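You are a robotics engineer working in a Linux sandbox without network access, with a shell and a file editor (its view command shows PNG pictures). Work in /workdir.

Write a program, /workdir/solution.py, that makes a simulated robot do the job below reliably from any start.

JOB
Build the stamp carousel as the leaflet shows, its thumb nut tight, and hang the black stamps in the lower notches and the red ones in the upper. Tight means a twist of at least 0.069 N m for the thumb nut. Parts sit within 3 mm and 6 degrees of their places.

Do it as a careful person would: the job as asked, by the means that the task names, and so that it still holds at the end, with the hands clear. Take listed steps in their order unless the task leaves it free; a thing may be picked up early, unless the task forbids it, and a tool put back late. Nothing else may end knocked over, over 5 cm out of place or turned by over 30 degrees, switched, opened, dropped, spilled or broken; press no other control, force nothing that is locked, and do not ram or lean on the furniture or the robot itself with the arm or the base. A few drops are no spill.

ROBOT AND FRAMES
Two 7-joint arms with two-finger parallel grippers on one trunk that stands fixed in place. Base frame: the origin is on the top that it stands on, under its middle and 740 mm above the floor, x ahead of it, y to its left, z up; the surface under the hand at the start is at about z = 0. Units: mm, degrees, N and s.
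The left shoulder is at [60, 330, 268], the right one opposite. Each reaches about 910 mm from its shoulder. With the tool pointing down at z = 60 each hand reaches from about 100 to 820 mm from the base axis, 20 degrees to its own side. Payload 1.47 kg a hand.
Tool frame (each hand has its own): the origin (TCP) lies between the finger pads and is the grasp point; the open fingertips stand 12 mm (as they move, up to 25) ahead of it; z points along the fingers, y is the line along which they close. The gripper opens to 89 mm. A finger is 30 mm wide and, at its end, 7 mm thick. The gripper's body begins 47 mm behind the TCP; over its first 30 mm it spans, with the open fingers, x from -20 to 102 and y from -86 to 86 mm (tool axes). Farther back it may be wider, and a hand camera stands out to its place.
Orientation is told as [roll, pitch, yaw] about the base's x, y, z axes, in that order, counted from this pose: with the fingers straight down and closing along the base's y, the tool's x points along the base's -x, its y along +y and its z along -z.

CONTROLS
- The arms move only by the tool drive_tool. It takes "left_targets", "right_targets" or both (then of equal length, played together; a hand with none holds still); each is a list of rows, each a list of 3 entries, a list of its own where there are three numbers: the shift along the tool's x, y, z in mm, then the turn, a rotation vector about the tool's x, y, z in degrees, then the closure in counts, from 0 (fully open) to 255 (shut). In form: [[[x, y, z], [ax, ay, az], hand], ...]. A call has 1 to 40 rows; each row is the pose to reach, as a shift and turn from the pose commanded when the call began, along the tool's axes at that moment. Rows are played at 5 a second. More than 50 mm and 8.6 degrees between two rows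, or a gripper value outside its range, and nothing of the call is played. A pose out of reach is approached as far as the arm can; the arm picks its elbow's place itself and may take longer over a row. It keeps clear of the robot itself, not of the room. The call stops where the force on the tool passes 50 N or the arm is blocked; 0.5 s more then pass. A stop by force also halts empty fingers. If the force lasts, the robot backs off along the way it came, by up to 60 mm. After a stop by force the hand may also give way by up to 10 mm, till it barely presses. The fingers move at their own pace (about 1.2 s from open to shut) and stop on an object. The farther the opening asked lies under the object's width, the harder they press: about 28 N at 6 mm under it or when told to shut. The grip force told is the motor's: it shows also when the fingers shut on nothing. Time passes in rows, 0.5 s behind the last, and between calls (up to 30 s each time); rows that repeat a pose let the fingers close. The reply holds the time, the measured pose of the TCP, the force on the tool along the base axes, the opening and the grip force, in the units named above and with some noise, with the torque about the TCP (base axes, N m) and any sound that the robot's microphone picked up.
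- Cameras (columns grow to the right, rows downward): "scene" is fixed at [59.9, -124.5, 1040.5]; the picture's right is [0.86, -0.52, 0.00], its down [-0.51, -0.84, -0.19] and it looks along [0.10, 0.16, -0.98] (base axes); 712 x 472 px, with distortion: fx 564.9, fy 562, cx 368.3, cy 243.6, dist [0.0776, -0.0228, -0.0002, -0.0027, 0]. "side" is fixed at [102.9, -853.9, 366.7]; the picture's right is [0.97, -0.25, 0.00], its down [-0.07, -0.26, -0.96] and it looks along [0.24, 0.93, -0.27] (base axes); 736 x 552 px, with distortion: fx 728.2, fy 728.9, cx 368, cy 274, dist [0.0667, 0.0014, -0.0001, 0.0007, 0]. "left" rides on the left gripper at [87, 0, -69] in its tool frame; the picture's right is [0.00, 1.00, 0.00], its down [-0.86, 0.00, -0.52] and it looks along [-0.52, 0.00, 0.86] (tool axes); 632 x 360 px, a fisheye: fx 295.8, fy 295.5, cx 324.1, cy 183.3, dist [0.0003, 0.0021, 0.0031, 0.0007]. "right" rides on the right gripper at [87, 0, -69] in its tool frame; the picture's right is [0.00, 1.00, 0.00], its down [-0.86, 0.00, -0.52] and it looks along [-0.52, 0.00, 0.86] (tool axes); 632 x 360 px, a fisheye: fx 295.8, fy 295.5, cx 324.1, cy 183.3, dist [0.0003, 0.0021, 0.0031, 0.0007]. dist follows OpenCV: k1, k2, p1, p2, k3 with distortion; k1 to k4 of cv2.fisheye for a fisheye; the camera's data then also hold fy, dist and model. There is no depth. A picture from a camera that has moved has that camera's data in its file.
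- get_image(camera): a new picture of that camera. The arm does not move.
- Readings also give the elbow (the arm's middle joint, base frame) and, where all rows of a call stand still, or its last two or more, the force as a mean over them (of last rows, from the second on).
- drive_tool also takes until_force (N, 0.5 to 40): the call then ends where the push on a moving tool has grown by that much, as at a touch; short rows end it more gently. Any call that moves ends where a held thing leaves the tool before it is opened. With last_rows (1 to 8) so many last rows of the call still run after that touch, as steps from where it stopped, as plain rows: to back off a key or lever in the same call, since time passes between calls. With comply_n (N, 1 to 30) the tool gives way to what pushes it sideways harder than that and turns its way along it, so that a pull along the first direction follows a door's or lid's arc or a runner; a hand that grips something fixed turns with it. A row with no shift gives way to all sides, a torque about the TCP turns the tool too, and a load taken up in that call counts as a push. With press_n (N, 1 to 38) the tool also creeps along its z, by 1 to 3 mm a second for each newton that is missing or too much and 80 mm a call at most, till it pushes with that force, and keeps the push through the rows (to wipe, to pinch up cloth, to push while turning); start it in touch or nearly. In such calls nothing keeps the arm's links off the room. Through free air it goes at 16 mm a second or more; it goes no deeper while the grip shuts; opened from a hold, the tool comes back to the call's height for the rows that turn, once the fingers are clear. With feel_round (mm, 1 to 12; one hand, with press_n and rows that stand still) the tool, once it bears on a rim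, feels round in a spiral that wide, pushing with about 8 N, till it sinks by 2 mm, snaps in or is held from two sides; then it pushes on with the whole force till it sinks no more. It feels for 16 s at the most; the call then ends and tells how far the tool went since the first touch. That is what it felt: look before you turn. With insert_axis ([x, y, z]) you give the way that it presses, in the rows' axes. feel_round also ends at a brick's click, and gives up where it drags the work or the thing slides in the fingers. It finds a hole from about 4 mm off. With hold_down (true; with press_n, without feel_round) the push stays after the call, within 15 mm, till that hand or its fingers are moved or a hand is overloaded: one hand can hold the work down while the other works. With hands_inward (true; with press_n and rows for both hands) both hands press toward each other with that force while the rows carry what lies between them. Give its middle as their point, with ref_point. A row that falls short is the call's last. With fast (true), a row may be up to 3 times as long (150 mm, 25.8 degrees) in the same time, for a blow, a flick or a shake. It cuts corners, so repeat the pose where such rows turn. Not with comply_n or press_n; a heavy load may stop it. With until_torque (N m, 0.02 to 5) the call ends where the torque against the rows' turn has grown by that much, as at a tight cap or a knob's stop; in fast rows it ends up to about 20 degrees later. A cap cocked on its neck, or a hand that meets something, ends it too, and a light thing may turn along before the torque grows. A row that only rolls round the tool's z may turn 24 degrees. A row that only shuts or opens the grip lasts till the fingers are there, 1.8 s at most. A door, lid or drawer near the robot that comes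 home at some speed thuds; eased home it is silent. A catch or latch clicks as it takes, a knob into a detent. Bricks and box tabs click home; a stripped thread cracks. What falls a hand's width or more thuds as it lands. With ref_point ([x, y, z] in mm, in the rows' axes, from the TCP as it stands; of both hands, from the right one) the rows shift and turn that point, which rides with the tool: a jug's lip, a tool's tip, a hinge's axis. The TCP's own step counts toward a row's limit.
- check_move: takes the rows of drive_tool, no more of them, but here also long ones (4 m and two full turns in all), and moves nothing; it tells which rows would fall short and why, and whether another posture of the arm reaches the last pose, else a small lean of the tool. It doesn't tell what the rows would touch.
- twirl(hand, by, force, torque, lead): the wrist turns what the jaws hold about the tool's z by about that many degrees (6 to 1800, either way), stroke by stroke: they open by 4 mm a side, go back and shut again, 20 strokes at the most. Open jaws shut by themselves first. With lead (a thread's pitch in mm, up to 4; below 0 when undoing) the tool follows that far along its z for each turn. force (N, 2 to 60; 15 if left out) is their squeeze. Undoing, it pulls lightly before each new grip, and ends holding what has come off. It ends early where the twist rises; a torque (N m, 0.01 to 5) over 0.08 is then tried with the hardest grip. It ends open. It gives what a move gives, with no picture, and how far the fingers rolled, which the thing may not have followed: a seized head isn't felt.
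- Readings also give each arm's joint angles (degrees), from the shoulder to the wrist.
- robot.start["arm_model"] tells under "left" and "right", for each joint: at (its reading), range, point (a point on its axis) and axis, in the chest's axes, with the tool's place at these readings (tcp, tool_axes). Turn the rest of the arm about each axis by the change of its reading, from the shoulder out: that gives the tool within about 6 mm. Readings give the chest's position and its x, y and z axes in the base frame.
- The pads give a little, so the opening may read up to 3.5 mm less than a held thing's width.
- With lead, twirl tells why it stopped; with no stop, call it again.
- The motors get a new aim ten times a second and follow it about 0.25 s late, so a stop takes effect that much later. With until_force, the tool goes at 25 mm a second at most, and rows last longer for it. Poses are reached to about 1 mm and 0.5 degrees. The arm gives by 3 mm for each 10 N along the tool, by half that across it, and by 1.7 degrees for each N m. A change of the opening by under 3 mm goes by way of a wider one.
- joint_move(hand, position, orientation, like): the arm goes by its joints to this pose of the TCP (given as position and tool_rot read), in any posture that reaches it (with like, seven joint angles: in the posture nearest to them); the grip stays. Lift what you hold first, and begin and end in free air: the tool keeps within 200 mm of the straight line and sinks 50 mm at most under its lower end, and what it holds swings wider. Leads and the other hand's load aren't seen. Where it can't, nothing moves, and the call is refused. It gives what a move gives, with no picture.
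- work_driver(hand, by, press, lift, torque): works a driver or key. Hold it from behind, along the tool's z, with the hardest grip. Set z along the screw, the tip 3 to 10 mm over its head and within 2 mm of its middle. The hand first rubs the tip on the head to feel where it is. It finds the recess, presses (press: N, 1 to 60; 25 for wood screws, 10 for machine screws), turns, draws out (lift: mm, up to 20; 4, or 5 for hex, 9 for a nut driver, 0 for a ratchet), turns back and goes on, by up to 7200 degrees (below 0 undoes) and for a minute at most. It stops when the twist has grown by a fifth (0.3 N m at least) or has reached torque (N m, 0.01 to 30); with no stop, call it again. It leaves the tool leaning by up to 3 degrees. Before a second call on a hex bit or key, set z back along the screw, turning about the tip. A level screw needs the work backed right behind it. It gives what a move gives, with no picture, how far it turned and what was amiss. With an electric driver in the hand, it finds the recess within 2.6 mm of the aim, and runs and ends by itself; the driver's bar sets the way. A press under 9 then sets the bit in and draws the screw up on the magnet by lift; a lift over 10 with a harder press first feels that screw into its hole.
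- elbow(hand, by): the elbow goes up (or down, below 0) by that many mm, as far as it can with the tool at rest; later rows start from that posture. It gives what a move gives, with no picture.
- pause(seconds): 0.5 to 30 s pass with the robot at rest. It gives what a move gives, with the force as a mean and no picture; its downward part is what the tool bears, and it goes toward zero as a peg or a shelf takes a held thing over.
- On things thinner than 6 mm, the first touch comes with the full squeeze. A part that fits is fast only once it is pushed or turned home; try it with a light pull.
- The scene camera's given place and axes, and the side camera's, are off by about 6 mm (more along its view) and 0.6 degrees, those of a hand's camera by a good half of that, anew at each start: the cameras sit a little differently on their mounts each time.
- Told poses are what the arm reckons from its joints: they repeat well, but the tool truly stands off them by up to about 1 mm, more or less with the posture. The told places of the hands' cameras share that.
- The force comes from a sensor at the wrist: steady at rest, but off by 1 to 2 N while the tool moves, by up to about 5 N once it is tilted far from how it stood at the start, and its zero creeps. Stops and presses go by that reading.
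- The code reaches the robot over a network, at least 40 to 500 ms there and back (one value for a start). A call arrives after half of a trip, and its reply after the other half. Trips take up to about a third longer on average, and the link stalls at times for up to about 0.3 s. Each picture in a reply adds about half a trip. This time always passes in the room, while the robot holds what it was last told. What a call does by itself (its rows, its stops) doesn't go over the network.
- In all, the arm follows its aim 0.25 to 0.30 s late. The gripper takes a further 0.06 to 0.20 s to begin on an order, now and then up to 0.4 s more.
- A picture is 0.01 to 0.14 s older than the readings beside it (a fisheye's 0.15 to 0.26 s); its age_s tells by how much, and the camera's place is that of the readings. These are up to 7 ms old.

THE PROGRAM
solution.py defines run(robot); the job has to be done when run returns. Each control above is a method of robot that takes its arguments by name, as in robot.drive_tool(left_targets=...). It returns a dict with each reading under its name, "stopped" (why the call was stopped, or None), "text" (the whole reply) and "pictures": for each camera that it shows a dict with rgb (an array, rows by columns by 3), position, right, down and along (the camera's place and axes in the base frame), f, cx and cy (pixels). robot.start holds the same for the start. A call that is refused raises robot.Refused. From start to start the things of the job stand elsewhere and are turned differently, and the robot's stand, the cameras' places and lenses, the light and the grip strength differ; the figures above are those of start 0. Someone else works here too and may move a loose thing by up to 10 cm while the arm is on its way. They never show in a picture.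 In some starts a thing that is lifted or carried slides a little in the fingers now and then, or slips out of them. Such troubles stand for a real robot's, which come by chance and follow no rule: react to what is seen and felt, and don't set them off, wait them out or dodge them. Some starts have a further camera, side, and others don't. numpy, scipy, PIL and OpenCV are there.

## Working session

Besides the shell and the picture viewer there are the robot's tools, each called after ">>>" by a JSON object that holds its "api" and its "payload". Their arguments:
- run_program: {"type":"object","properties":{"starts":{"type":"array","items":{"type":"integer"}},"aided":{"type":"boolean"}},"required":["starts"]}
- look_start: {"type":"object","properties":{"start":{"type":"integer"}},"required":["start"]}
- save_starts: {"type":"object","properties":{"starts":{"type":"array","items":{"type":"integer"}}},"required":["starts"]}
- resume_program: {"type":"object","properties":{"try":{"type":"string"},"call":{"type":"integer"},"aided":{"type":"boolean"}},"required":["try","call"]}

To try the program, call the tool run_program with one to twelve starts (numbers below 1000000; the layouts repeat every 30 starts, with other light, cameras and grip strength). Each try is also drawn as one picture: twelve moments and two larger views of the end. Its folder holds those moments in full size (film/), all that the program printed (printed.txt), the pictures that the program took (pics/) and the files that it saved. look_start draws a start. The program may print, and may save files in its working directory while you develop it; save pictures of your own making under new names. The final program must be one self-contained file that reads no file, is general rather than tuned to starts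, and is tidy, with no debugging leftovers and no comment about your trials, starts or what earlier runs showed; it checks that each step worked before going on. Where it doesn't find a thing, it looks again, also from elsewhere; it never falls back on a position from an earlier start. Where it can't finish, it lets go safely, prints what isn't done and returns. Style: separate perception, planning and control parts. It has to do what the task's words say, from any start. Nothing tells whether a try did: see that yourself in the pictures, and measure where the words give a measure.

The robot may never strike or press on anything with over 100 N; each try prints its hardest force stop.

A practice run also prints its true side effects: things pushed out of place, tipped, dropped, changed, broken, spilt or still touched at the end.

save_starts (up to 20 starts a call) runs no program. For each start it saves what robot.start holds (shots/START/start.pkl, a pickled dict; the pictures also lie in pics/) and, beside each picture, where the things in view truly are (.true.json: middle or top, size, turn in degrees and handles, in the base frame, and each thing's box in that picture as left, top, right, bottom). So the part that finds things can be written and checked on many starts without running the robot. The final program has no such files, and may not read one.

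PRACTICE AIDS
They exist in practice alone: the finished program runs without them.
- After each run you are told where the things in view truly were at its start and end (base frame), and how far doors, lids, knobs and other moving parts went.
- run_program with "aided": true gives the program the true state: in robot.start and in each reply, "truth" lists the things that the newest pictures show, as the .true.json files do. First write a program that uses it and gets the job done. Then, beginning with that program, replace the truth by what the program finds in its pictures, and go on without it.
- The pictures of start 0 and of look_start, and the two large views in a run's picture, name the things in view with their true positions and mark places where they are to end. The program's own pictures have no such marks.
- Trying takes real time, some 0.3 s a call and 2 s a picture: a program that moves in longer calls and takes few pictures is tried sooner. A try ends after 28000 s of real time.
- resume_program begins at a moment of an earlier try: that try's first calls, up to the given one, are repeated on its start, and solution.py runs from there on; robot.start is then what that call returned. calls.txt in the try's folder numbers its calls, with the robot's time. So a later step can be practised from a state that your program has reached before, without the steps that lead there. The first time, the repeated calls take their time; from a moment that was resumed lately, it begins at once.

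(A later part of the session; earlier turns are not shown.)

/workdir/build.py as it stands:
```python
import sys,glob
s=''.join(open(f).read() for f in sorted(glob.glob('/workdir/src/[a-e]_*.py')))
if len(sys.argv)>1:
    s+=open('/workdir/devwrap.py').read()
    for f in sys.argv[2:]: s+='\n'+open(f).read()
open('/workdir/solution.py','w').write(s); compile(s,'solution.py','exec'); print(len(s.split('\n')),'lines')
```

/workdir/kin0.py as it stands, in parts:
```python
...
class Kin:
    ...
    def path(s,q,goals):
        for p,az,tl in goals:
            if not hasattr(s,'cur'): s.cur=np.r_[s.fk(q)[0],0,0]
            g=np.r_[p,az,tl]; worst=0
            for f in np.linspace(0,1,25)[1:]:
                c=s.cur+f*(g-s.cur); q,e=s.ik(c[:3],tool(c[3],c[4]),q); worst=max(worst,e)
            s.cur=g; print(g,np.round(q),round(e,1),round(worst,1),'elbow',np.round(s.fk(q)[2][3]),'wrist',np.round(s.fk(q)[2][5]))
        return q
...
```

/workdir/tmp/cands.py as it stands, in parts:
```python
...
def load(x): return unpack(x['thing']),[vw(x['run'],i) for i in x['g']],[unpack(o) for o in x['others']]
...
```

>>> {"api": "run_program", "payload": {"starts": [170,171,172,173,174,175,176,177,178,179,180,181]}}

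```text
start 170: the program ran to its end; ended at 1206 s after 771 calls; force stops 0; side effects: none; picture: runs/034_start170/film.png
truly, at the start (base frame, mm): carousel foot middle [295.0, -21.0, 107.0], turned -88.0 degrees; spacer sleeve middle [381.0, 87.0, 41.0], turned -88.0 degrees; large notched disc middle [321.0, 225.0, 17.0], turned -88.0 degrees; black rubber stamp middle [225.0, -149.0, 41.0], turned -88.0 degrees; black rubber stamp middle [229.0, -269.0, 41.0], turned -88.0 degrees; black rubber stamp middle [302.0, -206.0, 41.0], turned -88.0 degrees; black rubber stamp middle [307.0, -326.0, 41.0], turned -88.0 degrees; black rubber stamp middle [375.0, -143.0, 41.0], turned -88.0 degrees; black rubber stamp middle [379.0, -263.0, 41.0], turned -88.0 degrees; spacer sleeve middle [189.0, 280.0, 41.0], turned -88.0 degrees; small notched disc middle [220.0, 106.0, 17.0], turned -88.0 degrees; red rubber stamp middle [227.0, -209.0, 41.0], turned -88.0 degrees; red rubber stamp middle [232.0, -329.0, 41.0], turned -88.0 degrees; red rubber stamp middle [300.0, -146.0, 41.0], turned -88.0 degrees; red rubber stamp middle [304.0, -266.0, 41.0], turned -88.0 degrees; thumb nut middle [191.0, 210.0, 26.0], turned -88.0 degrees
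truly, at the end (base frame, mm): carousel foot middle [295.0, -19.0, 107.0], turned -89.0 degrees; spacer sleeve middle [295.0, -20.0, 58.0], turned -90.0 degrees; large notched disc middle [294.0, -19.0, 100.0], turned -90.0 degrees; black rubber stamp middle [353.0, -53.0, 82.0], turned -111.0 degrees; black rubber stamp middle [236.0, -53.0, 82.0], turned 126.0 degrees; black rubber stamp middle [295.0, 49.0, 82.0], turned 1.0 degrees; black rubber stamp middle [294.0, -87.0, 82.0], turned -177.0 degrees; black rubber stamp middle [353.0, 14.0, 82.0], turned -57.0 degrees; black rubber stamp middle [236.0, 15.0, 82.0], turned 62.0 degrees; spacer sleeve middle [295.0, -19.0, 141.0], turned -58.0 degrees; small notched disc middle [294.0, -19.0, 183.0], turned -90.0 degrees; red rubber stamp middle [294.0, 18.0, 165.0], turned 2.0 degrees; red rubber stamp middle [295.0, -57.0, 165.0], turned -177.0 degrees; red rubber stamp middle [331.0, -19.0, 165.0], turned -87.0 degrees; red rubber stamp middle [257.0, -19.0, 165.0], turned 77.0 degrees; thumb nut middle [295.0, -19.0, 209.0], turned 169.0 degrees
Setback: the black stamp is not where it was.
The carousel is built and all ten stamps hang.

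start 171: the program ran to its end; ended at 1236 s after 763 calls; force stops 0; side effects: none; picture: runs/034_start171/film.png
truly, at the start (base frame, mm): carousel foot middle [320.0, -17.0, 107.0], turned -90.0 degrees; spacer sleeve middle [409.0, 88.0, 41.0], turned -90.0 degrees; large notched disc middle [353.0, 228.0, 17.0], turned -90.0 degrees; black rubber stamp middle [246.0, -143.0, 41.0], turned -90.0 degrees; black rubber stamp middle [247.0, -263.0, 41.0], turned -90.0 degrees; black rubber stamp middle [321.0, -202.0, 41.0], turned -90.0 degrees; black rubber stamp middle [322.0, -322.0, 41.0], turned -90.0 degrees; black rubber stamp middle [396.0, -142.0, 41.0], turned -90.0 degrees; black rubber stamp middle [397.0, -262.0, 41.0], turned -90.0 degrees; spacer sleeve middle [223.0, 287.0, 41.0], turned -90.0 degrees; small notched disc middle [249.0, 112.0, 17.0], turned -90.0 degrees; red rubber stamp middle [246.0, -203.0, 41.0], turned -90.0 degrees; red rubber stamp middle [247.0, -323.0, 41.0], turned -90.0 degrees; red rubber stamp middle [321.0, -142.0, 41.0], turned -90.0 degrees; red rubber stamp middle [322.0, -262.0, 41.0], turned -90.0 degrees; thumb nut middle [223.0, 217.0, 26.0], turned -90.0 degrees
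truly, at the end (base frame, mm): carousel foot middle [321.0, -16.0, 107.0], turned -91.0 degrees; spacer sleeve middle [321.0, -16.0, 58.0], turned -89.0 degrees; large notched disc middle [321.0, -15.0, 100.0], turned -91.0 degrees; black rubber stamp middle [379.0, -51.0, 82.0], turned -112.0 degrees; black rubber stamp middle [261.0, -49.0, 82.0], turned 119.0 degrees; black rubber stamp middle [323.0, 52.0, 82.0], turned -1.0 degrees; black rubber stamp middle [320.0, -83.0, 82.0], turned 179.0 degrees; black rubber stamp middle [381.0, 17.0, 82.0], turned -115.0 degrees; black rubber stamp middle [263.0, 19.0, 82.0], turned 59.0 degrees; spacer sleeve middle [321.0, -16.0, 141.0], turned -76.0 degrees; small notched disc middle [321.0, -16.0, 183.0], turned -91.0 degrees; red rubber stamp middle [322.0, 22.0, 165.0], turned -1.0 degrees; red rubber stamp middle [320.0, -53.0, 165.0], turned 179.0 degrees; red rubber stamp middle [359.0, -17.0, 165.0], turned -91.0 degrees; red rubber stamp middle [284.0, -14.0, 165.0], turned 89.0 degrees; thumb nut middle [321.0, -16.0, 209.0], turned 171.0 degrees
Setback: the black stamp is not where it was.
The carousel is built and all ten stamps hang.

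start 172: the program ran to its end; ended at 1548 s after 1018 calls; force stops 0; side effects: none; picture: runs/034_start172/film.png
truly, at the start (base frame, mm): carousel foot middle [279.0, -15.0, 107.0], turned -91.0 degrees; spacer sleeve middle [370.0, 89.0, 41.0], turned -91.0 degrees; large notched disc middle [316.0, 230.0, 17.0], turned -91.0 degrees; black rubber stamp middle [202.0, -139.0, 41.0], turned -91.0 degrees; black rubber stamp middle [201.0, -259.0, 41.0], turned -91.0 degrees; black rubber stamp middle [277.0, -200.0, 41.0], turned -91.0 degrees; black rubber stamp middle [276.0, -320.0, 41.0], turned -91.0 degrees; black rubber stamp middle [352.0, -140.0, 41.0], turned -91.0 degrees; black rubber stamp middle [351.0, -260.0, 41.0], turned -91.0 degrees; spacer sleeve middle [187.0, 291.0, 41.0], turned -91.0 degrees; small notched disc middle [210.0, 116.0, 17.0], turned -91.0 degrees; red rubber stamp middle [202.0, -199.0, 41.0], turned -91.0 degrees; red rubber stamp middle [201.0, -319.0, 41.0], turned -91.0 degrees; red rubber stamp middle [277.0, -140.0, 41.0], turned -91.0 degrees; red rubber stamp middle [276.0, -260.0, 41.0], turned -91.0 degrees; thumb nut middle [186.0, 221.0, 26.0], turned -91.0 degrees
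truly, at the end (base frame, mm): carousel foot middle [279.0, -13.0, 107.0], turned -92.0 degrees; spacer sleeve middle [278.0, -13.0, 58.0], turned -91.0 degrees; large notched disc middle [278.0, -13.0, 100.0], turned -93.0 degrees; black rubber stamp middle [339.0, 18.0, 82.0], turned -72.0 degrees; black rubber stamp middle [218.0, -44.0, 82.0], turned 117.0 degrees; black rubber stamp middle [220.0, 24.0, 82.0], turned 57.0 degrees; black rubber stamp middle [275.0, -81.0, 82.0], turned 176.0 degrees; black rubber stamp middle [281.0, 55.0, 82.0], turned -14.0 degrees; black rubber stamp middle [337.0, -49.0, 82.0], turned -123.0 degrees; spacer sleeve middle [278.0, -13.0, 141.0], turned -61.0 degrees; small notched disc middle [279.0, -13.0, 183.0], turned -93.0 degrees; red rubber stamp middle [279.0, 24.0, 165.0], turned -4.0 degrees; red rubber stamp middle [241.0, -10.0, 165.0], turned 76.0 degrees; red rubber stamp middle [316.0, -16.0, 165.0], turned -92.0 degrees; red rubber stamp middle [277.0, -50.0, 165.0], turned -86.0 degrees; thumb nut middle [279.0, -13.0, 209.0], turned 166.0 degrees
Setback: the black stamp slipped out of the fingers.
Setback: the black stamp is not where it was.
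Setback: the red stamp slipped out of the fingers.
Setback: the red stamp slipped out of the fingers.
The carousel is built and all ten stamps hang.

start 173: the program ran to its end; ended at 1399 s after 1164 calls; force stops 0; side effects: none; picture: runs/034_start173/film.png
truly, at the start (base frame, mm): carousel foot middle [290.0, -15.0, 107.0], turned -88.0 degrees; spacer sleeve middle [377.0, 92.0, 41.0], turned -88.0 degrees; large notched disc middle [318.0, 231.0, 17.0], turned -88.0 degrees; black rubber stamp middle [218.0, -142.0, 41.0], turned -88.0 degrees; black rubber stamp middle [221.0, -262.0, 41.0], turned -88.0 degrees; black rubber stamp middle [295.0, -200.0, 41.0], turned -88.0 degrees; black rubber stamp middle [298.0, -320.0, 41.0], turned -88.0 degrees; black rubber stamp middle [368.0, -138.0, 41.0], turned -88.0 degrees; black rubber stamp middle [371.0, -258.0, 41.0], turned -88.0 degrees; spacer sleeve middle [186.0, 287.0, 41.0], turned -88.0 degrees; small notched disc middle [216.0, 113.0, 17.0], turned -88.0 degrees; red rubber stamp middle [220.0, -202.0, 41.0], turned -88.0 degrees; red rubber stamp middle [223.0, -322.0, 41.0], turned -88.0 degrees; red rubber stamp middle [293.0, -140.0, 41.0], turned -88.0 degrees; red rubber stamp middle [296.0, -260.0, 41.0], turned -88.0 degrees; thumb nut middle [188.0, 217.0, 26.0], turned -88.0 degrees
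truly, at the end (base frame, mm): carousel foot middle [289.0, -14.0, 107.0], turned -89.0 degrees; spacer sleeve middle [290.0, -14.0, 58.0], turned -89.0 degrees; large notched disc middle [289.0, -14.0, 100.0], turned -89.0 degrees; black rubber stamp middle [349.0, -48.0, 82.0], turned -117.0 degrees; black rubber stamp middle [229.0, 19.0, 82.0], turned 63.0 degrees; black rubber stamp middle [288.0, 55.0, 82.0], turned 2.0 degrees; black rubber stamp middle [290.0, -82.0, 82.0], turned -177.0 degrees; black rubber stamp middle [347.0, 21.0, 82.0], turned -58.0 degrees; black rubber stamp middle [231.0, -49.0, 82.0], turned 100.0 degrees; spacer sleeve middle [290.0, -14.0, 141.0], turned -58.0 degrees; small notched disc middle [289.0, -14.0, 183.0], turned -87.0 degrees; red rubber stamp middle [326.0, -13.0, 165.0], turned -77.0 degrees; red rubber stamp middle [251.0, -15.0, 165.0], turned 79.0 degrees; red rubber stamp middle [290.0, -52.0, 165.0], turned -163.0 degrees; red rubber stamp middle [288.0, 23.0, 165.0], turned 4.0 degrees; thumb nut middle [289.0, -14.0, 209.0], turned 176.0 degrees
Setback: the black stamp is not where it was.
Setback: the red stamp slipped out of the fingers.
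Setback: there is no way to a free spot with the red stamp.
The carousel is built and all ten stamps hang.

start 174: the program ran to its end; ended at 1106 s after 721 calls; force stops 0; side effects: none; picture: runs/034_start174/film.png
truly, at the start (base frame, mm): carousel foot middle [295.0, -22.0, 107.0], turned -90.0 degrees; spacer sleeve middle [384.0, 83.0, 41.0], turned -90.0 degrees; large notched disc middle [329.0, 223.0, 17.0], turned -90.0 degrees; black rubber stamp middle [220.0, -147.0, 41.0], turned -90.0 degrees; black rubber stamp middle [220.0, -267.0, 41.0], turned -90.0 degrees; black rubber stamp middle [295.0, -207.0, 41.0], turned -90.0 degrees; black rubber stamp middle [295.0, -327.0, 41.0], turned -90.0 degrees; black rubber stamp middle [370.0, -147.0, 41.0], turned -90.0 degrees; black rubber stamp middle [370.0, -267.0, 41.0], turned -90.0 degrees; spacer sleeve middle [199.0, 283.0, 41.0], turned -90.0 degrees; small notched disc middle [224.0, 108.0, 17.0], turned -90.0 degrees; red rubber stamp middle [220.0, -207.0, 41.0], turned -90.0 degrees; red rubber stamp middle [220.0, -327.0, 41.0], turned -90.0 degrees; red rubber stamp middle [295.0, -147.0, 41.0], turned -90.0 degrees; red rubber stamp middle [295.0, -267.0, 41.0], turned -90.0 degrees; thumb nut middle [199.0, 213.0, 26.0], turned -90.0 degrees
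truly, at the end (base frame, mm): carousel foot middle [295.0, -22.0, 107.0], turned -91.0 degrees; spacer sleeve middle [295.0, -22.0, 58.0], turned -88.0 degrees; large notched disc middle [296.0, -21.0, 100.0], turned -92.0 degrees; black rubber stamp middle [356.0, 10.0, 82.0], turned -61.0 degrees; black rubber stamp middle [235.0, -53.0, 82.0], turned 118.0 degrees; black rubber stamp middle [297.0, 47.0, 82.0], turned -2.0 degrees; black rubber stamp middle [294.0, -89.0, 82.0], turned 178.0 degrees; black rubber stamp middle [353.0, -57.0, 82.0], turned -122.0 degrees; black rubber stamp middle [238.0, 14.0, 82.0], turned 59.0 degrees; spacer sleeve middle [295.0, -22.0, 141.0], turned -76.0 degrees; small notched disc middle [295.0, -21.0, 183.0], turned -92.0 degrees; red rubber stamp middle [297.0, 16.0, 165.0], turned -2.0 degrees; red rubber stamp middle [295.0, -58.0, 165.0], turned 178.0 degrees; red rubber stamp middle [333.0, -22.0, 165.0], turned -92.0 degrees; red rubber stamp middle [259.0, -19.0, 165.0], turned 89.0 degrees; thumb nut middle [295.0, -22.0, 209.0], turned 167.0 degrees
The carousel is built and all ten stamps hang.

start 175: the program ran to its end; ended at 1411 s after 718 calls; force stops 0; side effects: none; picture: runs/034_start175/film.png
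truly, at the start (base frame, mm): carousel foot middle [310.0, -19.0, 107.0], turned -92.0 degrees; spacer sleeve middle [403.0, 83.0, 41.0], turned -92.0 degrees; large notched disc middle [353.0, 225.0, 17.0], turned -92.0 degrees; black rubber stamp middle [231.0, -141.0, 41.0], turned -92.0 degrees; black rubber stamp middle [227.0, -261.0, 41.0], turned -92.0 degrees; black rubber stamp middle [304.0, -204.0, 41.0], turned -92.0 degrees; black rubber stamp middle [300.0, -324.0, 41.0], turned -92.0 degrees; black rubber stamp middle [381.0, -147.0, 41.0], turned -92.0 degrees; black rubber stamp middle [377.0, -266.0, 41.0], turned -92.0 degrees; spacer sleeve middle [225.0, 289.0, 41.0], turned -92.0 degrees; small notched disc middle [244.0, 113.0, 17.0], turned -92.0 degrees; red rubber stamp middle [229.0, -201.0, 41.0], turned -92.0 degrees; red rubber stamp middle [225.0, -321.0, 41.0], turned -92.0 degrees; red rubber stamp middle [306.0, -144.0, 41.0], turned -92.0 degrees; red rubber stamp middle [302.0, -264.0, 41.0], turned -92.0 degrees; thumb nut middle [223.0, 219.0, 26.0], turned -92.0 degrees
truly, at the end (base frame, mm): carousel foot middle [309.0, -18.0, 107.0], turned -92.0 degrees; spacer sleeve middle [309.0, -18.0, 58.0], turned -92.0 degrees; large notched disc middle [309.0, -19.0, 100.0], turned -93.0 degrees; black rubber stamp middle [370.0, 13.0, 82.0], turned -65.0 degrees; black rubber stamp middle [248.0, -49.0, 82.0], turned 116.0 degrees; black rubber stamp middle [251.0, 18.0, 82.0], turned 55.0 degrees; black rubber stamp middle [306.0, -86.0, 82.0], turned 175.0 degrees; black rubber stamp middle [311.0, 50.0, 82.0], turned -4.0 degrees; black rubber stamp middle [366.0, -56.0, 82.0], turned -124.0 degrees; spacer sleeve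 middle [309.0, -19.0, 141.0], turned -79.0 degrees; small notched disc middle [309.0, -18.0, 183.0], turned -92.0 degrees; red rubber stamp middle [310.0, 20.0, 165.0], turned -4.0 degrees; red rubber stamp middle [308.0, -56.0, 165.0], turned 175.0 degrees; red rubber stamp middle [346.0, -21.0, 165.0], turned -95.0 degrees; red rubber stamp middle [272.0, -17.0, 165.0], turned 85.0 degrees; thumb nut middle [309.0, -18.0, 209.0], turned 168.0 degrees
The carousel is built and all ten stamps hang.

start 176: the program ran to its end; ended at 1322 s after 727 calls; force stops 0; side effects: none; picture: runs/034_start176/film.png
truly, at the start (base frame, mm): carousel foot middle [290.0, -21.0, 107.0], turned -89.0 degrees; spacer sleeve middle [377.0, 86.0, 41.0], turned -89.0 degrees; large notched disc middle [319.0, 225.0, 17.0], turned -89.0 degrees; black rubber stamp middle [218.0, -148.0, 41.0], turned -89.0 degrees; black rubber stamp middle [221.0, -268.0, 41.0], turned -89.0 degrees; black rubber stamp middle [295.0, -206.0, 41.0], turned -89.0 degrees; black rubber stamp middle [298.0, -326.0, 41.0], turned -89.0 degrees; black rubber stamp middle [368.0, -144.0, 41.0], turned -89.0 degrees; black rubber stamp middle [371.0, -264.0, 41.0], turned -89.0 degrees; spacer sleeve middle [187.0, 282.0, 41.0], turned -89.0 degrees; small notched disc middle [217.0, 107.0, 17.0], turned -89.0 degrees; red rubber stamp middle [220.0, -208.0, 41.0], turned -89.0 degrees; red rubber stamp middle [223.0, -328.0, 41.0], turned -89.0 degrees; red rubber stamp middle [293.0, -146.0, 41.0], turned -89.0 degrees; red rubber stamp middle [296.0, -266.0, 41.0], turned -89.0 degrees; thumb nut middle [189.0, 212.0, 26.0], turned -89.0 degrees
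truly, at the end (base frame, mm): carousel foot middle [290.0, -21.0, 107.0], turned -90.0 degrees; spacer sleeve middle [290.0, -20.0, 58.0], turned -90.0 degrees; large notched disc middle [291.0, -20.0, 100.0], turned -91.0 degrees; black rubber stamp middle [351.0, 14.0, 82.0], turned -60.0 degrees; black rubber stamp middle [231.0, -53.0, 82.0], turned 121.0 degrees; black rubber stamp middle [292.0, 49.0, 82.0], turned 1.0 degrees; black rubber stamp middle [290.0, -88.0, 82.0], turned -180.0 degrees; black rubber stamp middle [349.0, -55.0, 82.0], turned -119.0 degrees; black rubber stamp middle [232.0, 15.0, 82.0], turned 61.0 degrees; spacer sleeve middle [291.0, -20.0, 141.0], turned -61.0 degrees; small notched disc middle [291.0, -21.0, 183.0], turned -91.0 degrees; red rubber stamp middle [291.0, 18.0, 165.0], turned 0.0 degrees; red rubber stamp middle [290.0, -57.0, 165.0], turned -179.0 degrees; red rubber stamp middle [329.0, -21.0, 165.0], turned -89.0 degrees; red rubber stamp middle [254.0, -19.0, 165.0], turned 90.0 degrees; thumb nut middle [290.0, -21.0, 209.0], turned 171.0 degrees
The carousel is built and all ten stamps hang.

start 177: the program ran to its end; ended at 1121 s after 741 calls; force stops 0; side effects: none; picture: runs/034_start177/film.png
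truly, at the start (base frame, mm): carousel foot middle [277.0, -19.0, 107.0], turned -88.0 degrees; spacer sleeve middle [363.0, 89.0, 41.0], turned -88.0 degrees; large notched disc middle [304.0, 227.0, 17.0], turned -88.0 degrees; black rubber stamp middle [206.0, -146.0, 41.0], turned -88.0 degrees; black rubber stamp middle [209.0, -266.0, 41.0], turned -88.0 degrees; black rubber stamp middle [282.0, -204.0, 41.0], turned -88.0 degrees; black rubber stamp middle [286.0, -324.0, 41.0], turned -88.0 degrees; black rubber stamp middle [356.0, -141.0, 41.0], turned -88.0 degrees; black rubber stamp middle [359.0, -261.0, 41.0], turned -88.0 degrees; spacer sleeve middle [172.0, 283.0, 41.0], turned -88.0 degrees; small notched disc middle [203.0, 109.0, 17.0], turned -88.0 degrees; red rubber stamp middle [207.0, -206.0, 41.0], turned -88.0 degrees; red rubber stamp middle [211.0, -326.0, 41.0], turned -88.0 degrees; red rubber stamp middle [281.0, -144.0, 41.0], turned -88.0 degrees; red rubber stamp middle [284.0, -264.0, 41.0], turned -88.0 degrees; thumb nut middle [174.0, 213.0, 26.0], turned -88.0 degrees
truly, at the end (base frame, mm): carousel foot middle [275.0, -18.0, 107.0], turned -89.0 degrees; spacer sleeve middle [276.0, -18.0, 58.0], turned -90.0 degrees; large notched disc middle [275.0, -17.0, 100.0], turned -90.0 degrees; black rubber stamp middle [335.0, -51.0, 82.0], turned -118.0 degrees; black rubber stamp middle [217.0, 17.0, 82.0], turned 62.0 degrees; black rubber stamp middle [276.0, 51.0, 82.0], turned 2.0 degrees; black rubber stamp middle [276.0, -86.0, 82.0], turned -178.0 degrees; black rubber stamp middle [335.0, 17.0, 82.0], turned -59.0 degrees; black rubber stamp middle [217.0, -52.0, 82.0], turned 138.0 degrees; spacer sleeve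 middle [276.0, -18.0, 141.0], turned -29.0 degrees; small notched disc middle [276.0, -18.0, 183.0], turned -90.0 degrees; red rubber stamp middle [276.0, 19.0, 165.0], turned 2.0 degrees; red rubber stamp middle [275.0, -55.0, 165.0], turned -179.0 degrees; red rubber stamp middle [313.0, -18.0, 165.0], turned -88.0 degrees; red rubber stamp middle [239.0, -17.0, 165.0], turned 91.0 degrees; thumb nut middle [275.0, -18.0, 209.0], turned 174.0 degrees
The carousel is built and all ten stamps hang.

start 178: the program ran to its end; ended at 1325 s after 805 calls; force stops 0; side effects: none; picture: runs/034_start178/film.png
truly, at the start (base frame, mm): carousel foot middle [300.0, -15.0, 107.0], turned -90.0 degrees; spacer sleeve middle [390.0, 90.0, 41.0], turned -90.0 degrees; large notched disc middle [335.0, 230.0, 17.0], turned -90.0 degrees; black rubber stamp middle [225.0, -140.0, 41.0], turned -90.0 degrees; black rubber stamp middle [225.0, -260.0, 41.0], turned -90.0 degrees; black rubber stamp middle [300.0, -200.0, 41.0], turned -90.0 degrees; black rubber stamp middle [300.0, -320.0, 41.0], turned -90.0 degrees; black rubber stamp middle [375.0, -140.0, 41.0], turned -90.0 degrees; black rubber stamp middle [375.0, -260.0, 41.0], turned -90.0 degrees; spacer sleeve middle [205.0, 290.0, 41.0], turned -90.0 degrees; small notched disc middle [230.0, 115.0, 17.0], turned -90.0 degrees; red rubber stamp middle [225.0, -200.0, 41.0], turned -90.0 degrees; red rubber stamp middle [225.0, -320.0, 41.0], turned -90.0 degrees; red rubber stamp middle [300.0, -140.0, 41.0], turned -90.0 degrees; red rubber stamp middle [300.0, -260.0, 41.0], turned -90.0 degrees; thumb nut middle [205.0, 220.0, 26.0], turned -90.0 degrees
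truly, at the end (base frame, mm): carousel foot middle [301.0, -15.0, 107.0], turned -90.0 degrees; spacer sleeve middle [302.0, -15.0, 58.0], turned -88.0 degrees; large notched disc middle [301.0, -15.0, 100.0], turned -90.0 degrees; black rubber stamp middle [360.0, 19.0, 82.0], turned -60.0 degrees; black rubber stamp middle [242.0, -49.0, 82.0], turned 120.0 degrees; black rubber stamp middle [301.0, 53.0, 82.0], turned 1.0 degrees; black rubber stamp middle [301.0, -83.0, 82.0], turned 178.0 degrees; black rubber stamp middle [361.0, -49.0, 82.0], turned -120.0 degrees; black rubber stamp middle [242.0, 19.0, 82.0], turned 60.0 degrees; spacer sleeve middle [302.0, -14.0, 141.0], turned -59.0 degrees; small notched disc middle [302.0, -15.0, 183.0], turned -90.0 degrees; red rubber stamp middle [301.0, 22.0, 165.0], turned 0.0 degrees; red rubber stamp middle [301.0, -52.0, 165.0], turned -180.0 degrees; red rubber stamp middle [339.0, -14.0, 165.0], turned -90.0 degrees; red rubber stamp middle [264.0, -16.0, 165.0], turned 90.0 degrees; thumb nut middle [301.0, -15.0, 209.0], turned 173.0 degrees
Setback: the right hand did not get where it was sent.
Setback: the black stamp slipped out of the fingers.
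The carousel is built and all ten stamps hang.

start 179: the program ran to its end; ended at 1261 s after 786 calls; force stops 0; side effects: none; picture: runs/034_start179/film.png
truly, at the start (base frame, mm): carousel foot middle [282.0, -21.0, 107.0], turned -91.0 degrees; spacer sleeve middle [374.0, 82.0, 41.0], turned -91.0 degrees; large notched disc middle [323.0, 223.0, 17.0], turned -91.0 degrees; black rubber stamp middle [204.0, -144.0, 41.0], turned -91.0 degrees; black rubber stamp middle [201.0, -264.0, 41.0], turned -91.0 degrees; black rubber stamp middle [277.0, -206.0, 41.0], turned -91.0 degrees; black rubber stamp middle [274.0, -326.0, 41.0], turned -91.0 degrees; black rubber stamp middle [354.0, -147.0, 41.0], turned -91.0 degrees; black rubber stamp middle [351.0, -267.0, 41.0], turned -91.0 degrees; spacer sleeve middle [194.0, 287.0, 41.0], turned -91.0 degrees; small notched disc middle [215.0, 111.0, 17.0], turned -91.0 degrees; red rubber stamp middle [202.0, -204.0, 41.0], turned -91.0 degrees; red rubber stamp middle [199.0, -324.0, 41.0], turned -91.0 degrees; red rubber stamp middle [279.0, -146.0, 41.0], turned -91.0 degrees; red rubber stamp middle [276.0, -266.0, 41.0], turned -91.0 degrees; thumb nut middle [192.0, 217.0, 26.0], turned -91.0 degrees
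truly, at the end (base frame, mm): carousel foot middle [282.0, -20.0, 107.0], turned -92.0 degrees; spacer sleeve middle [282.0, -19.0, 58.0], turned -89.0 degrees; large notched disc middle [282.0, -20.0, 100.0], turned -93.0 degrees; black rubber stamp middle [285.0, 48.0, 82.0], turned -4.0 degrees; black rubber stamp middle [340.0, -58.0, 82.0], turned -121.0 degrees; black rubber stamp middle [225.0, 16.0, 82.0], turned 56.0 degrees; black rubber stamp middle [279.0, -89.0, 82.0], turned 175.0 degrees; black rubber stamp middle [342.0, 11.0, 82.0], turned -64.0 degrees; black rubber stamp middle [222.0, -51.0, 82.0], turned 131.0 degrees; spacer sleeve middle [283.0, -20.0, 141.0], turned -80.0 degrees; small notched disc middle [282.0, -20.0, 183.0], turned -92.0 degrees; red rubber stamp middle [285.0, 17.0, 165.0], turned -4.0 degrees; red rubber stamp middle [280.0, -58.0, 165.0], turned 176.0 degrees; red rubber stamp middle [319.0, -22.0, 165.0], turned -94.0 degrees; red rubber stamp middle [246.0, -18.0, 165.0], turned 86.0 degrees; thumb nut middle [282.0, -20.0, 209.0], turned 168.0 degrees
Setback: the black stamp is not where it was.
The carousel is built and all ten stamps hang.

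start 180: the program ran to its end; ended at 1462 s after 846 calls; force stops 0; side effects: none; picture: runs/034_start180/film.png
truly, at the start (base frame, mm): carousel foot middle [271.0, -16.0, 107.0], turned -87.0 degrees; spacer sleeve middle [356.0, 93.0, 41.0], turned -87.0 degrees; large notched disc middle [294.0, 230.0, 17.0], turned -87.0 degrees; black rubber stamp middle [202.0, -145.0, 41.0], turned -87.0 degrees; black rubber stamp middle [208.0, -264.0, 41.0], turned -87.0 degrees; black rubber stamp middle [280.0, -201.0, 41.0], turned -87.0 degrees; black rubber stamp middle [285.0, -321.0, 41.0], turned -87.0 degrees; black rubber stamp middle [352.0, -137.0, 41.0], turned -87.0 degrees; black rubber stamp middle [357.0, -257.0, 41.0], turned -87.0 degrees; spacer sleeve middle [161.0, 284.0, 41.0], turned -87.0 degrees; small notched disc middle [195.0, 110.0, 17.0], turned -87.0 degrees; red rubber stamp middle [205.0, -205.0, 41.0], turned -87.0 degrees; red rubber stamp middle [210.0, -324.0, 41.0], turned -87.0 degrees; red rubber stamp middle [277.0, -141.0, 41.0], turned -87.0 degrees; red rubber stamp middle [282.0, -261.0, 41.0], turned -87.0 degrees; thumb nut middle [165.0, 214.0, 26.0], turned -87.0 degrees
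truly, at the end (base frame, mm): carousel foot middle [272.0, -15.0, 107.0], turned -89.0 degrees; spacer sleeve middle [272.0, -15.0, 58.0], turned -90.0 degrees; large notched disc middle [272.0, -15.0, 100.0], turned -89.0 degrees; black rubber stamp middle [331.0, 19.0, 82.0], turned -56.0 degrees; black rubber stamp middle [214.0, -49.0, 82.0], turned 145.0 degrees; black rubber stamp middle [272.0, 53.0, 82.0], turned 4.0 degrees; black rubber stamp middle [274.0, -83.0, 82.0], turned -176.0 degrees; black rubber stamp middle [332.0, -49.0, 82.0], turned -117.0 degrees; black rubber stamp middle [214.0, 19.0, 82.0], turned 73.0 degrees; spacer sleeve middle [272.0, -15.0, 141.0], turned -13.0 degrees; small notched disc middle [272.0, -15.0, 183.0], turned -90.0 degrees; red rubber stamp middle [272.0, 22.0, 165.0], turned 13.0 degrees; red rubber stamp middle [273.0, -52.0, 165.0], turned -176.0 degrees; red rubber stamp middle [310.0, -14.0, 165.0], turned -87.0 degrees; red rubber stamp middle [236.0, -15.0, 165.0], turned 79.0 degrees; thumb nut middle [272.0, -15.0, 209.0], turned 171.0 degrees
Setback: the black stamp is not where it was.
Setback: the red stamp slipped out of the fingers.
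The carousel is built and all ten stamps hang.

start 181: the program ran to its end; ended at 1410 s after 877 calls; force stops 0; side effects: none; picture: runs/034_start181/film.png
truly, at the start (base frame, mm): carousel foot middle [298.0, -14.0, 107.0], turned -91.0 degrees; spacer sleeve middle [389.0, 90.0, 41.0], turned -91.0 degrees; large notched disc middle [336.0, 231.0, 17.0], turned -91.0 degrees; black rubber stamp middle [221.0, -138.0, 41.0], turned -91.0 degrees; black rubber stamp middle [219.0, -258.0, 41.0], turned -91.0 degrees; black rubber stamp middle [295.0, -199.0, 41.0], turned -91.0 degrees; black rubber stamp middle [293.0, -319.0, 41.0], turned -91.0 degrees; black rubber stamp middle [371.0, -140.0, 41.0], turned -91.0 degrees; black rubber stamp middle [369.0, -260.0, 41.0], turned -91.0 degrees; spacer sleeve middle [207.0, 293.0, 41.0], turned -91.0 degrees; small notched disc middle [229.0, 117.0, 17.0], turned -91.0 degrees; red rubber stamp middle [220.0, -198.0, 41.0], turned -91.0 degrees; red rubber stamp middle [218.0, -318.0, 41.0], turned -91.0 degrees; red rubber stamp middle [296.0, -139.0, 41.0], turned -91.0 degrees; red rubber stamp middle [294.0, -259.0, 41.0], turned -91.0 degrees; thumb nut middle [206.0, 223.0, 26.0], turned -91.0 degrees
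truly, at the end (base frame, mm): carousel foot middle [298.0, -13.0, 107.0], turned -92.0 degrees; spacer sleeve middle [297.0, -13.0, 58.0], turned -90.0 degrees; large notched disc middle [297.0, -13.0, 100.0], turned -92.0 degrees; black rubber stamp middle [358.0, 19.0, 82.0], turned -63.0 degrees; black rubber stamp middle [237.0, -45.0, 82.0], turned 117.0 degrees; black rubber stamp middle [240.0, 23.0, 82.0], turned 57.0 degrees; black rubber stamp middle [295.0, -81.0, 82.0], turned 178.0 degrees; black rubber stamp middle [299.0, 55.0, 82.0], turned -2.0 degrees; black rubber stamp middle [355.0, -50.0, 82.0], turned -123.0 degrees; spacer sleeve middle [298.0, -13.0, 141.0], turned -43.0 degrees; small notched disc middle [297.0, -13.0, 183.0], turned -92.0 degrees; red rubber stamp middle [296.0, -50.0, 165.0], turned -66.0 degrees; red rubber stamp middle [260.0, -12.0, 165.0], turned 87.0 degrees; red rubber stamp middle [335.0, -15.0, 165.0], turned -93.0 degrees; red rubber stamp middle [298.0, 25.0, 165.0], turned -2.0 degrees; thumb nut middle [298.0, -13.0, 209.0], turned 168.0 degrees
Setback: the red stamp slipped out of the fingers.
The carousel is built and all ten stamps hang.
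```

```bash
cd /workdir && cmp solution.py tmp/solution_034.py && echo "solution.py = run 034 build"; ls runs/034_start173 runs/034_start173/film; for s in 173 178; do echo == $s; cat runs/034_start$s/printed.txt; head -c 600 runs/034_start$s/calls.txt; done
```

```text
solution.py = run 034 build
runs/034_start173:
calls.txt
film
film.png
pics
printed.txt
solution.py

runs/034_start173/film:
00_0s.png
01_33s.png
02_69s.png
03_126s.png
04_187s.png
05_276s.png
06_388s.png
07_650s.png
08_850s.png
09_1049s.png
10_1226s.png
11_1399s.png
== 173
Setback: the black stamp is not where it was.
Setback: the red stamp slipped out of the fingers.
Setback: there is no way to a free spot with the red stamp.
The carousel is built and all ten stamps hang.
1 0.8 s drive_tool
2 3.2 s joint_move
3 6.3 s joint_move
4 7.1 s drive_tool
5 9.5 s joint_move
6 12.7 s joint_move
7 14.6 s joint_move
8 14.7 s get_image
9 18.2 s joint_move
10 19.5 s joint_move
11 19.6 s check_move
12 21.6 s drive_tool
13 22.6 s pause
14 22.7 s get_image
15 22.8 s check_move
16 26.5 s drive_tool
17 27.5 s pause
18 27.6 s get_image
19 27.7 s check_move
20 31.5 s drive_tool
21 32.6 s pause
22 32.6 s get_image
23 38.7 s check_move
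24 39.7 s drive_tool
25 41.5 s joint_move
26 41.5 s check_move
27 44.1 s drive_tool
28 45.2 s pause
29 45.2 s get_image
30 45.4 s check_move
31 48.2 s== 178
Setback: the right hand did not get where it was sent.
Setback: the black stamp slipped out of the fingers.
The carousel is built and all ten stamps hang.
1 1.1 s drive_tool
2 3.5 s joint_move
3 6.8 s joint_move
4 7.7 s drive_tool
5 10.2 s joint_move
6 12.8 s joint_move
7 14.9 s joint_move
8 15.1 s get_image
9 18.8 s joint_move
10 20.2 s joint_move
11 20.3 s check_move
12 22.5 s drive_tool
13 23.7 s pause
14 23.9 s get_image
15 24.3 s check_move
16 28.2 s drive_tool
17 29.4 s pause
18 29.6 s get_image
19 29.9 s check_move
20 33.8 s drive_tool
21 35.0 s pause
22 35.2 s get_image
23 41.4 s check_move
24 42.5 s drive_tool
25 44.2 s joint_move
26 44.6 s check_move
27 47.5 s drive_tool
28 48.6 s pause
29 48.8 s get_image
30 49.1 s check_move
31 52.1 
```

View /workdir/runs/034_start173/film.png

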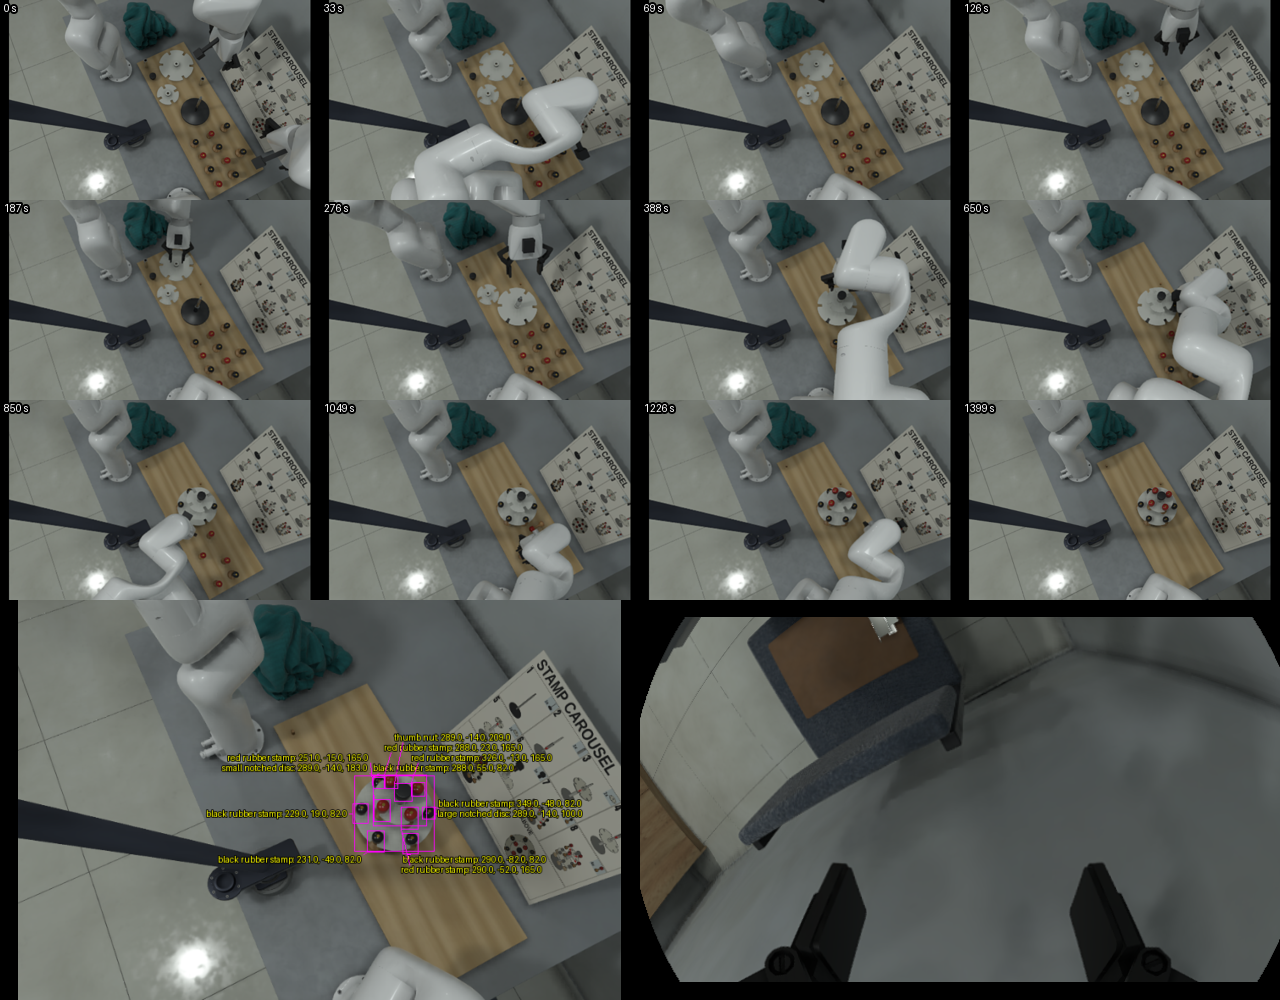

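```bash
cd /workdir && grep -c "did not get" runs/031_*/log.txt runs/027_*/log.txt | grep -v ":0"; grep -B8 -A6 "did not get" runs/031_start110/log.txt | cut -c1-170 | head -40; for s in 178 173; do echo "== $s"; awk '{print $4}' runs/034_start$s/calls.txt | uniq -c | awk '{n+=$1; if($2=="check_move" && $1>5) print "run of",$1,"check_move ending at call",n}'; done; ls runs/034_start178/pics | wc -l
```

```text
== 178
== 173
run of 9 check_move ending at call 743
run of 247 check_move ending at call 1068
264
```

```bash
cd /workdir && python3 - <<'EOF'
import json,glob,os
calls=[l.split() for l in open('runs/034_start178/calls.txt')]
imgs=[c for c in calls if c[3]=='get_image']
fs=sorted([f for f in glob.glob('runs/034_start178/pics/*.json') if not os.path.basename(f).startswith('000_')],key=lambda f:int(os.path.basename(f).split('_')[0]))
print(len(imgs),len(fs))
prev=0
for c,f in list(zip(imgs,fs))[58:112]:
    p=json.load(open(f))['position']; n=int(c[0])
    print(n,c[1],os.path.basename(f)[:-5],[round(x) for x in p],''.join(x[3][0] for x in calls[prev:n-1])[-40:]); prev=n
EOF
```

```text
128 128
381 724.7 427_right [462, -107, 221] cdjcdpgcdpgcdjcdddpgdpgdpgdddcdpgddddddp
390 733.9 437_right [321, -140, 237] cdjcdddp
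393 736.5 440_right [328, -139, 166] dp
396 740.4 443_right [329, -139, 127] dp
403 754.9 450_right [487, 94, 180] dddcdp
411 765.7 458_right [460, 78, 222] ddddddp
420 775.4 468_right [397, -200, 238] cdjcdddp
423 778.0 471_right [404, -199, 167] dp
426 781.9 474_right [403, -198, 127] dp
434 798.0 482_right [300, 202, 179] dddcddp
442 808.5 490_right [301, 172, 220] ddddddp
451 817.8 500_right [472, -259, 237] cdjcdddp
454 820.4 503_right [478, -259, 166] dp
457 824.2 506_right [478, -258, 127] dp
465 840.4 514_right [114, 94, 181] dddcddp
473 851.0 522_right [140, 79, 222] ddddddp
482 861.6 532_right [322, -258, 237] cdjcdddp
485 864.2 535_right [328, -258, 166] dp
488 868.0 538_right [329, -259, 127] dp
495 881.6 545_right [113, -122, 179] dddcdp
503 892.3 553_right [139, -106, 222] ddddddp
512 905.1 563_right [373, -202, 237] cdjcdddp
515 907.8 566_right [378, -204, 165] dp
518 911.6 569_right [377, -204, 126] dp
534 936.6 585_right [402, -110, 374] dddcddddcddjcdp
538 942.1 589_right [449, -191, 374] cdp
542 947.6 593_right [376, -253, 373] cdp
549 966.5 601_right [315, 65, 362] cdjcdp
553 973.6 605_right [327, -90, 362] cdp
562 984.8 614_right [396, -318, 237] cdjcdddp
565 987.3 617_right [403, -319, 166] dp
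568 991.1 620_right [404, -319, 127] dp
575 1002.4 627_right [300, -230, 180] dddcdp
587 1021.3 640_right [326, -13, 374] ddpdcddjcdp
591 1026.9 644_right [374, -96, 373] cdp
595 1032.3 648_right [302, -155, 374] cdp
602 1042.0 655_right [314, 64, 362] cdjcdp
606 1049.2 659_right [328, -90, 363] cdp
615 1059.8 668_right [473, -180, 237] cdjcdddp
618 1062.4 671_right [479, -180, 167] dp
621 1066.2 675_right [478, -180, 127] dp
628 1078.4 682_right [487, -14, 262] dddcdp
636 1089.0 690_right [456, -13, 304] ddddddp
645 1098.4 699_right [321, -199, 237] cdjcdddp
648 1101.0 702_right [328, -198, 167] dp
651 1104.8 705_right [328, -199, 127] dp
659 1123.1 714_right [301, 171, 263] dddcddp
667 1133.9 722_right [300, 141, 304] ddddddp
676 1142.9 731_right [397, -259, 237] cdjcdddp
679 1145.7 734_right [404, -258, 167] dp
682 1149.5 737_right [403, -258, 127] dp
689 1163.7 744_right [116, -14, 264] dddcdp
697 1174.2 752_right [146, -13, 304] ddddddp
706 1184.6 762_right [321, -319, 236] cdjcdddp
```

```bash
cd /workdir && sed -n 574,588p runs/034_start178/calls.txt; cat > solution.py <<'EOF'
def run(robot):
    print(robot.start['text'][:900])
    print('stopped:', robot.start['stopped'])
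    r = robot.pause(seconds=0.5)
    print({k: r[k] for k in ('right_position', 'right_finger_gap', 'right_contact_force')})
    robot.get_image(camera='right')
EOF
```

```text
574 1002.2 s pause
575 1002.4 s get_image
576 1003.4 s drive_tool
577 1006.4 s drive_tool
578 1007.6 s pause
579 1009.9 s drive_tool
580 1010.1 s check_move
581 1012.0 s drive_tool
582 1014.1 s drive_tool
583 1017.7 s joint_move
584 1017.9 s check_move
585 1020.0 s drive_tool
586 1021.2 s pause
587 1021.3 s get_image
588 1021.7 s check_move
```

>>> {"api": "resume_program", "payload": {"try": "034_start178", "call": 577}}

```text
start 178: the program ran to its end; ended at 1008 s after 2 calls; force stops 0; side effects: sc black4 is still touched; picture: runs/035_start178/film.png
truly, at the start (base frame, mm): carousel foot middle [300.0, -15.0, 107.0], turned -90.0 degrees; spacer sleeve middle [390.0, 90.0, 41.0], turned -90.0 degrees; large notched disc middle [335.0, 230.0, 17.0], turned -90.0 degrees; black rubber stamp middle [225.0, -140.0, 41.0], turned -90.0 degrees; black rubber stamp middle [225.0, -260.0, 41.0], turned -90.0 degrees; black rubber stamp middle [300.0, -200.0, 41.0], turned -90.0 degrees; black rubber stamp middle [300.0, -320.0, 41.0], turned -90.0 degrees; black rubber stamp middle [375.0, -140.0, 41.0], turned -90.0 degrees; black rubber stamp middle [375.0, -260.0, 41.0], turned -90.0 degrees; spacer sleeve middle [205.0, 290.0, 41.0], turned -90.0 degrees; small notched disc middle [230.0, 115.0, 17.0], turned -90.0 degrees; red rubber stamp middle [225.0, -200.0, 41.0], turned -90.0 degrees; red rubber stamp middle [225.0, -320.0, 41.0], turned -90.0 degrees; red rubber stamp middle [300.0, -140.0, 41.0], turned -90.0 degrees; red rubber stamp middle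 [300.0, -260.0, 41.0], turned -90.0 degrees; thumb nut middle [205.0, 220.0, 26.0], turned -90.0 degrees
truly, at the end (base frame, mm): carousel foot middle [301.0, -15.0, 107.0], turned -90.0 degrees; spacer sleeve middle [301.0, -15.0, 58.0], turned -88.0 degrees; large notched disc middle [301.0, -15.0, 100.0], turned -90.0 degrees; black rubber stamp middle [360.0, 19.0, 82.0], turned -60.0 degrees; black rubber stamp middle [242.0, -49.0, 82.0], turned 120.0 degrees; black rubber stamp middle [301.0, 53.0, 82.0], turned 0.0 degrees; black rubber stamp middle [302.0, -85.0, 82.0], turned 178.0 degrees; black rubber stamp middle [360.0, -49.0, 82.0], turned -120.0 degrees; black rubber stamp middle [242.0, 20.0, 82.0], turned 60.0 degrees; spacer sleeve middle [301.0, -15.0, 141.0], turned -59.0 degrees; small notched disc middle [301.0, -15.0, 183.0], turned -90.0 degrees; red rubber stamp middle [225.0, -200.0, 41.0], turned -90.0 degrees; red rubber stamp middle [225.0, -320.0, 41.0], turned -90.0 degrees; red rubber stamp middle [376.0, -181.0, 41.0], turned -90.0 degrees; red rubber stamp middle [300.0, -260.0, 41.0], turned -90.0 degrees; thumb nut middle [301.0, -15.0, 209.0], turned 172.0 degrees
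time_s: 1006.4
left_position: [-199.0, 779.3, 379.6]
left_tool_rot: [0.1, 0.1, -120.0]
left_contact_force: [0.2, 0.1, -0.1]
left_torque: [-0.01, 0.03, 0.01]
left_finger_gap: 45.3
left_grip_force: 0.0
left_joint angles: [-116.3, 9.6, -4.2, 80.3, 0.8, 90.2, -60.5]
left_elbow: [12.1, 418.1, 548.0]
right_position: [302.0, -83.8, 138.8]
right_tool_rot: [0.0, -15.3, 90.1]
right_contact_force: [-0.8, -1.4, 6.8]
right_torque: [0.04, -0.06, -0.03]
right_finger_gap: 17.7
right_grip_force: 1.4
right_joint angles: [4.4, -27.8, 36.9, 156.5, 42.3, 44.2, 98.8]
right_elbow: [-41.1, -306.1, 547.0]
right joints allow a turn about the tool's z of: [90.0, -350.0]
chest position: [-0.1, -0.1, 268.1]
chest axes: [[1.0, 0.0, 0.0001], [0.0, 1.0, 0.0], [-0.0001, 0.0, 1.0]]
stopped in row 5 (right hand): the force on the tool changed by as much as was asked; the commanded pose now lies on the row's line, as far a
stopped: stopped in row 5 (right hand): the force on the tool changed by as much as was asked; the commanded pose now lies on the row's line, as far along as the tool got
{'right_position': [301.9, -83.8, 138.8], 'right_finger_gap': 18.0, 'right_contact_force': [-0.5, -1.6, 6.7]}
```

```bash
cd /workdir && python3 build.py && cmp solution.py tmp/solution_034.py && python3 - <<'EOF'
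import json,glob,os
calls=[l.split() for l in open('runs/034_start178/calls.txt')]
imgs=[c for c in calls if c[3]=='get_image']
fs=sorted([f for f in glob.glob('runs/034_start178/pics/*.json') if not os.path.basename(f).startswith('000_')],key=lambda f:int(os.path.basename(f).split('_')[0]))
prev=0
for c,f in list(zip(imgs,fs))[:58]:
    p=json.load(open(f))['position']; n=int(c[0]); s=''.join(x[3][0] for x in calls[prev:n-1]); prev=n
    if len(s)>6: print(n,c[1],os.path.basename(f)[:-5],[round(x) for x in p],s[-60:])
EOF
```

```text
2054 lines
8 15.1 010_scene [-63, 27, 1376] djjdjjj
48 80.3 060_left [330, 91, 374] cdjjjjjcdp
91 140.4 112_left [423, 185, 236] cdjcdddp
112 183.8 137_left [314, -92, 362] dddddcdddddddcddjcdp
125 200.6 151_left [384, 317, 190] cdjcdddp
155 249.3 185_left [314, -92, 362] cddjcdp
169 267.7 200_left [279, 353, 237] cdjccdddp
189 307.2 222_left [315, -92, 362] dddddcddddddcddjcdp
202 323.9 237_left [253, 206, 198] cdjcdddp
235 373.9 272_right [314, 64, 361] cdjjjjjcdp
248 391.9 286_right [276, 172, 223] cdjcdddp
278 429.9 318_right [314, 65, 362] cddjcdp
291 448.4 332_right [328, 68, 356] cdjcdddp
332 658.9 376_right [325, 54, 374] ddpddddddddddpdcddjcdp
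360 699.0 406_right [472, -139, 237] cdjcdddp
```

```bash
cd /workdir && sed -n 291,332p runs/034_start178/calls.txt | awk '{printf "%s:%s:%s ", $1,$2,$4}'; echo; ls runs | grep 030_start110; awk '{printf "%s", substr($4,1,1)}' runs/030_start110/calls.txt | cut -c280-420; echo; awk '{printf "%s", substr($4,1,1)}' runs/034_start177/calls.txt | cut -c280-420; cat runs/030_start110/printed.txt
```

```text
291:448.4:get_image 292:451.0:drive_tool 293:517.0:twirl 294:518.8:drive_tool 295:524.1:drive_tool 296:525.2:pause 297:525.5:get_image 298:526.5:drive_tool 299:593.7:twirl 300:595.2:drive_tool 301:602.1:drive_tool 302:603.3:pause 303:603.5:get_image 304:604.5:drive_tool 305:621.1:twirl 306:622.6:drive_tool 307:625.8:drive_tool 308:627.0:pause 309:627.1:get_image 310:628.2:drive_tool 311:630.1:drive_tool 312:631.4:pause 313:632.9:drive_tool 314:634.4:drive_tool 315:635.9:drive_tool 316:637.4:drive_tool 317:638.9:drive_tool 318:640.4:drive_tool 319:641.9:drive_tool 320:643.4:drive_tool 321:645.6:drive_tool 322:647.7:drive_tool 323:648.9:pause 324:650.6:drive_tool 325:650.8:check_move 326:652.0:drive_tool 327:654.0:drive_tool 328:655.4:joint_move 329:655.6:check_move 330:657.5:drive_tool 331:658.7:pause 332:658.9:get_image 
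030_start110
cddjcdpgcdpgcdjcdddpgdtddpgdtddpgdtddpgddpdddddddddddddddddcddjcdpgcdpgcdjcdddpgdpgdpgdddcdpgddddddpgcdjcdddpgdpgpdcddjcdpgcdpgcdpgcdjcdpgcdp

djcdpgcdpgcdjcdddpgdtddpgdtddpgdtddpgddpdddddddddddcddjcdpgcdpgcdjcdddpgdpgdpgdddcdpgddddddpgcdjcdddpgdpgdpgdddcdpgddddddpgcdjcdddpgdpgdpgddd
Setback: the black stamp is not where it was.
Setback: the black stamp slipped out of the fingers.
Setback: the red stamp slipped out of the fingers.
Setback: the red stamp is not where it was.
Setback: the right hand did not get where it was sent.
The carousel is built and all ten stamps hang.
```

```bash
cd /workdir && cat > solution.py <<'EOF'
def run(robot):
    text = robot.start['text']
    print(text[text.index('right_position'):][:900])
EOF
```

```text
(no output)
```

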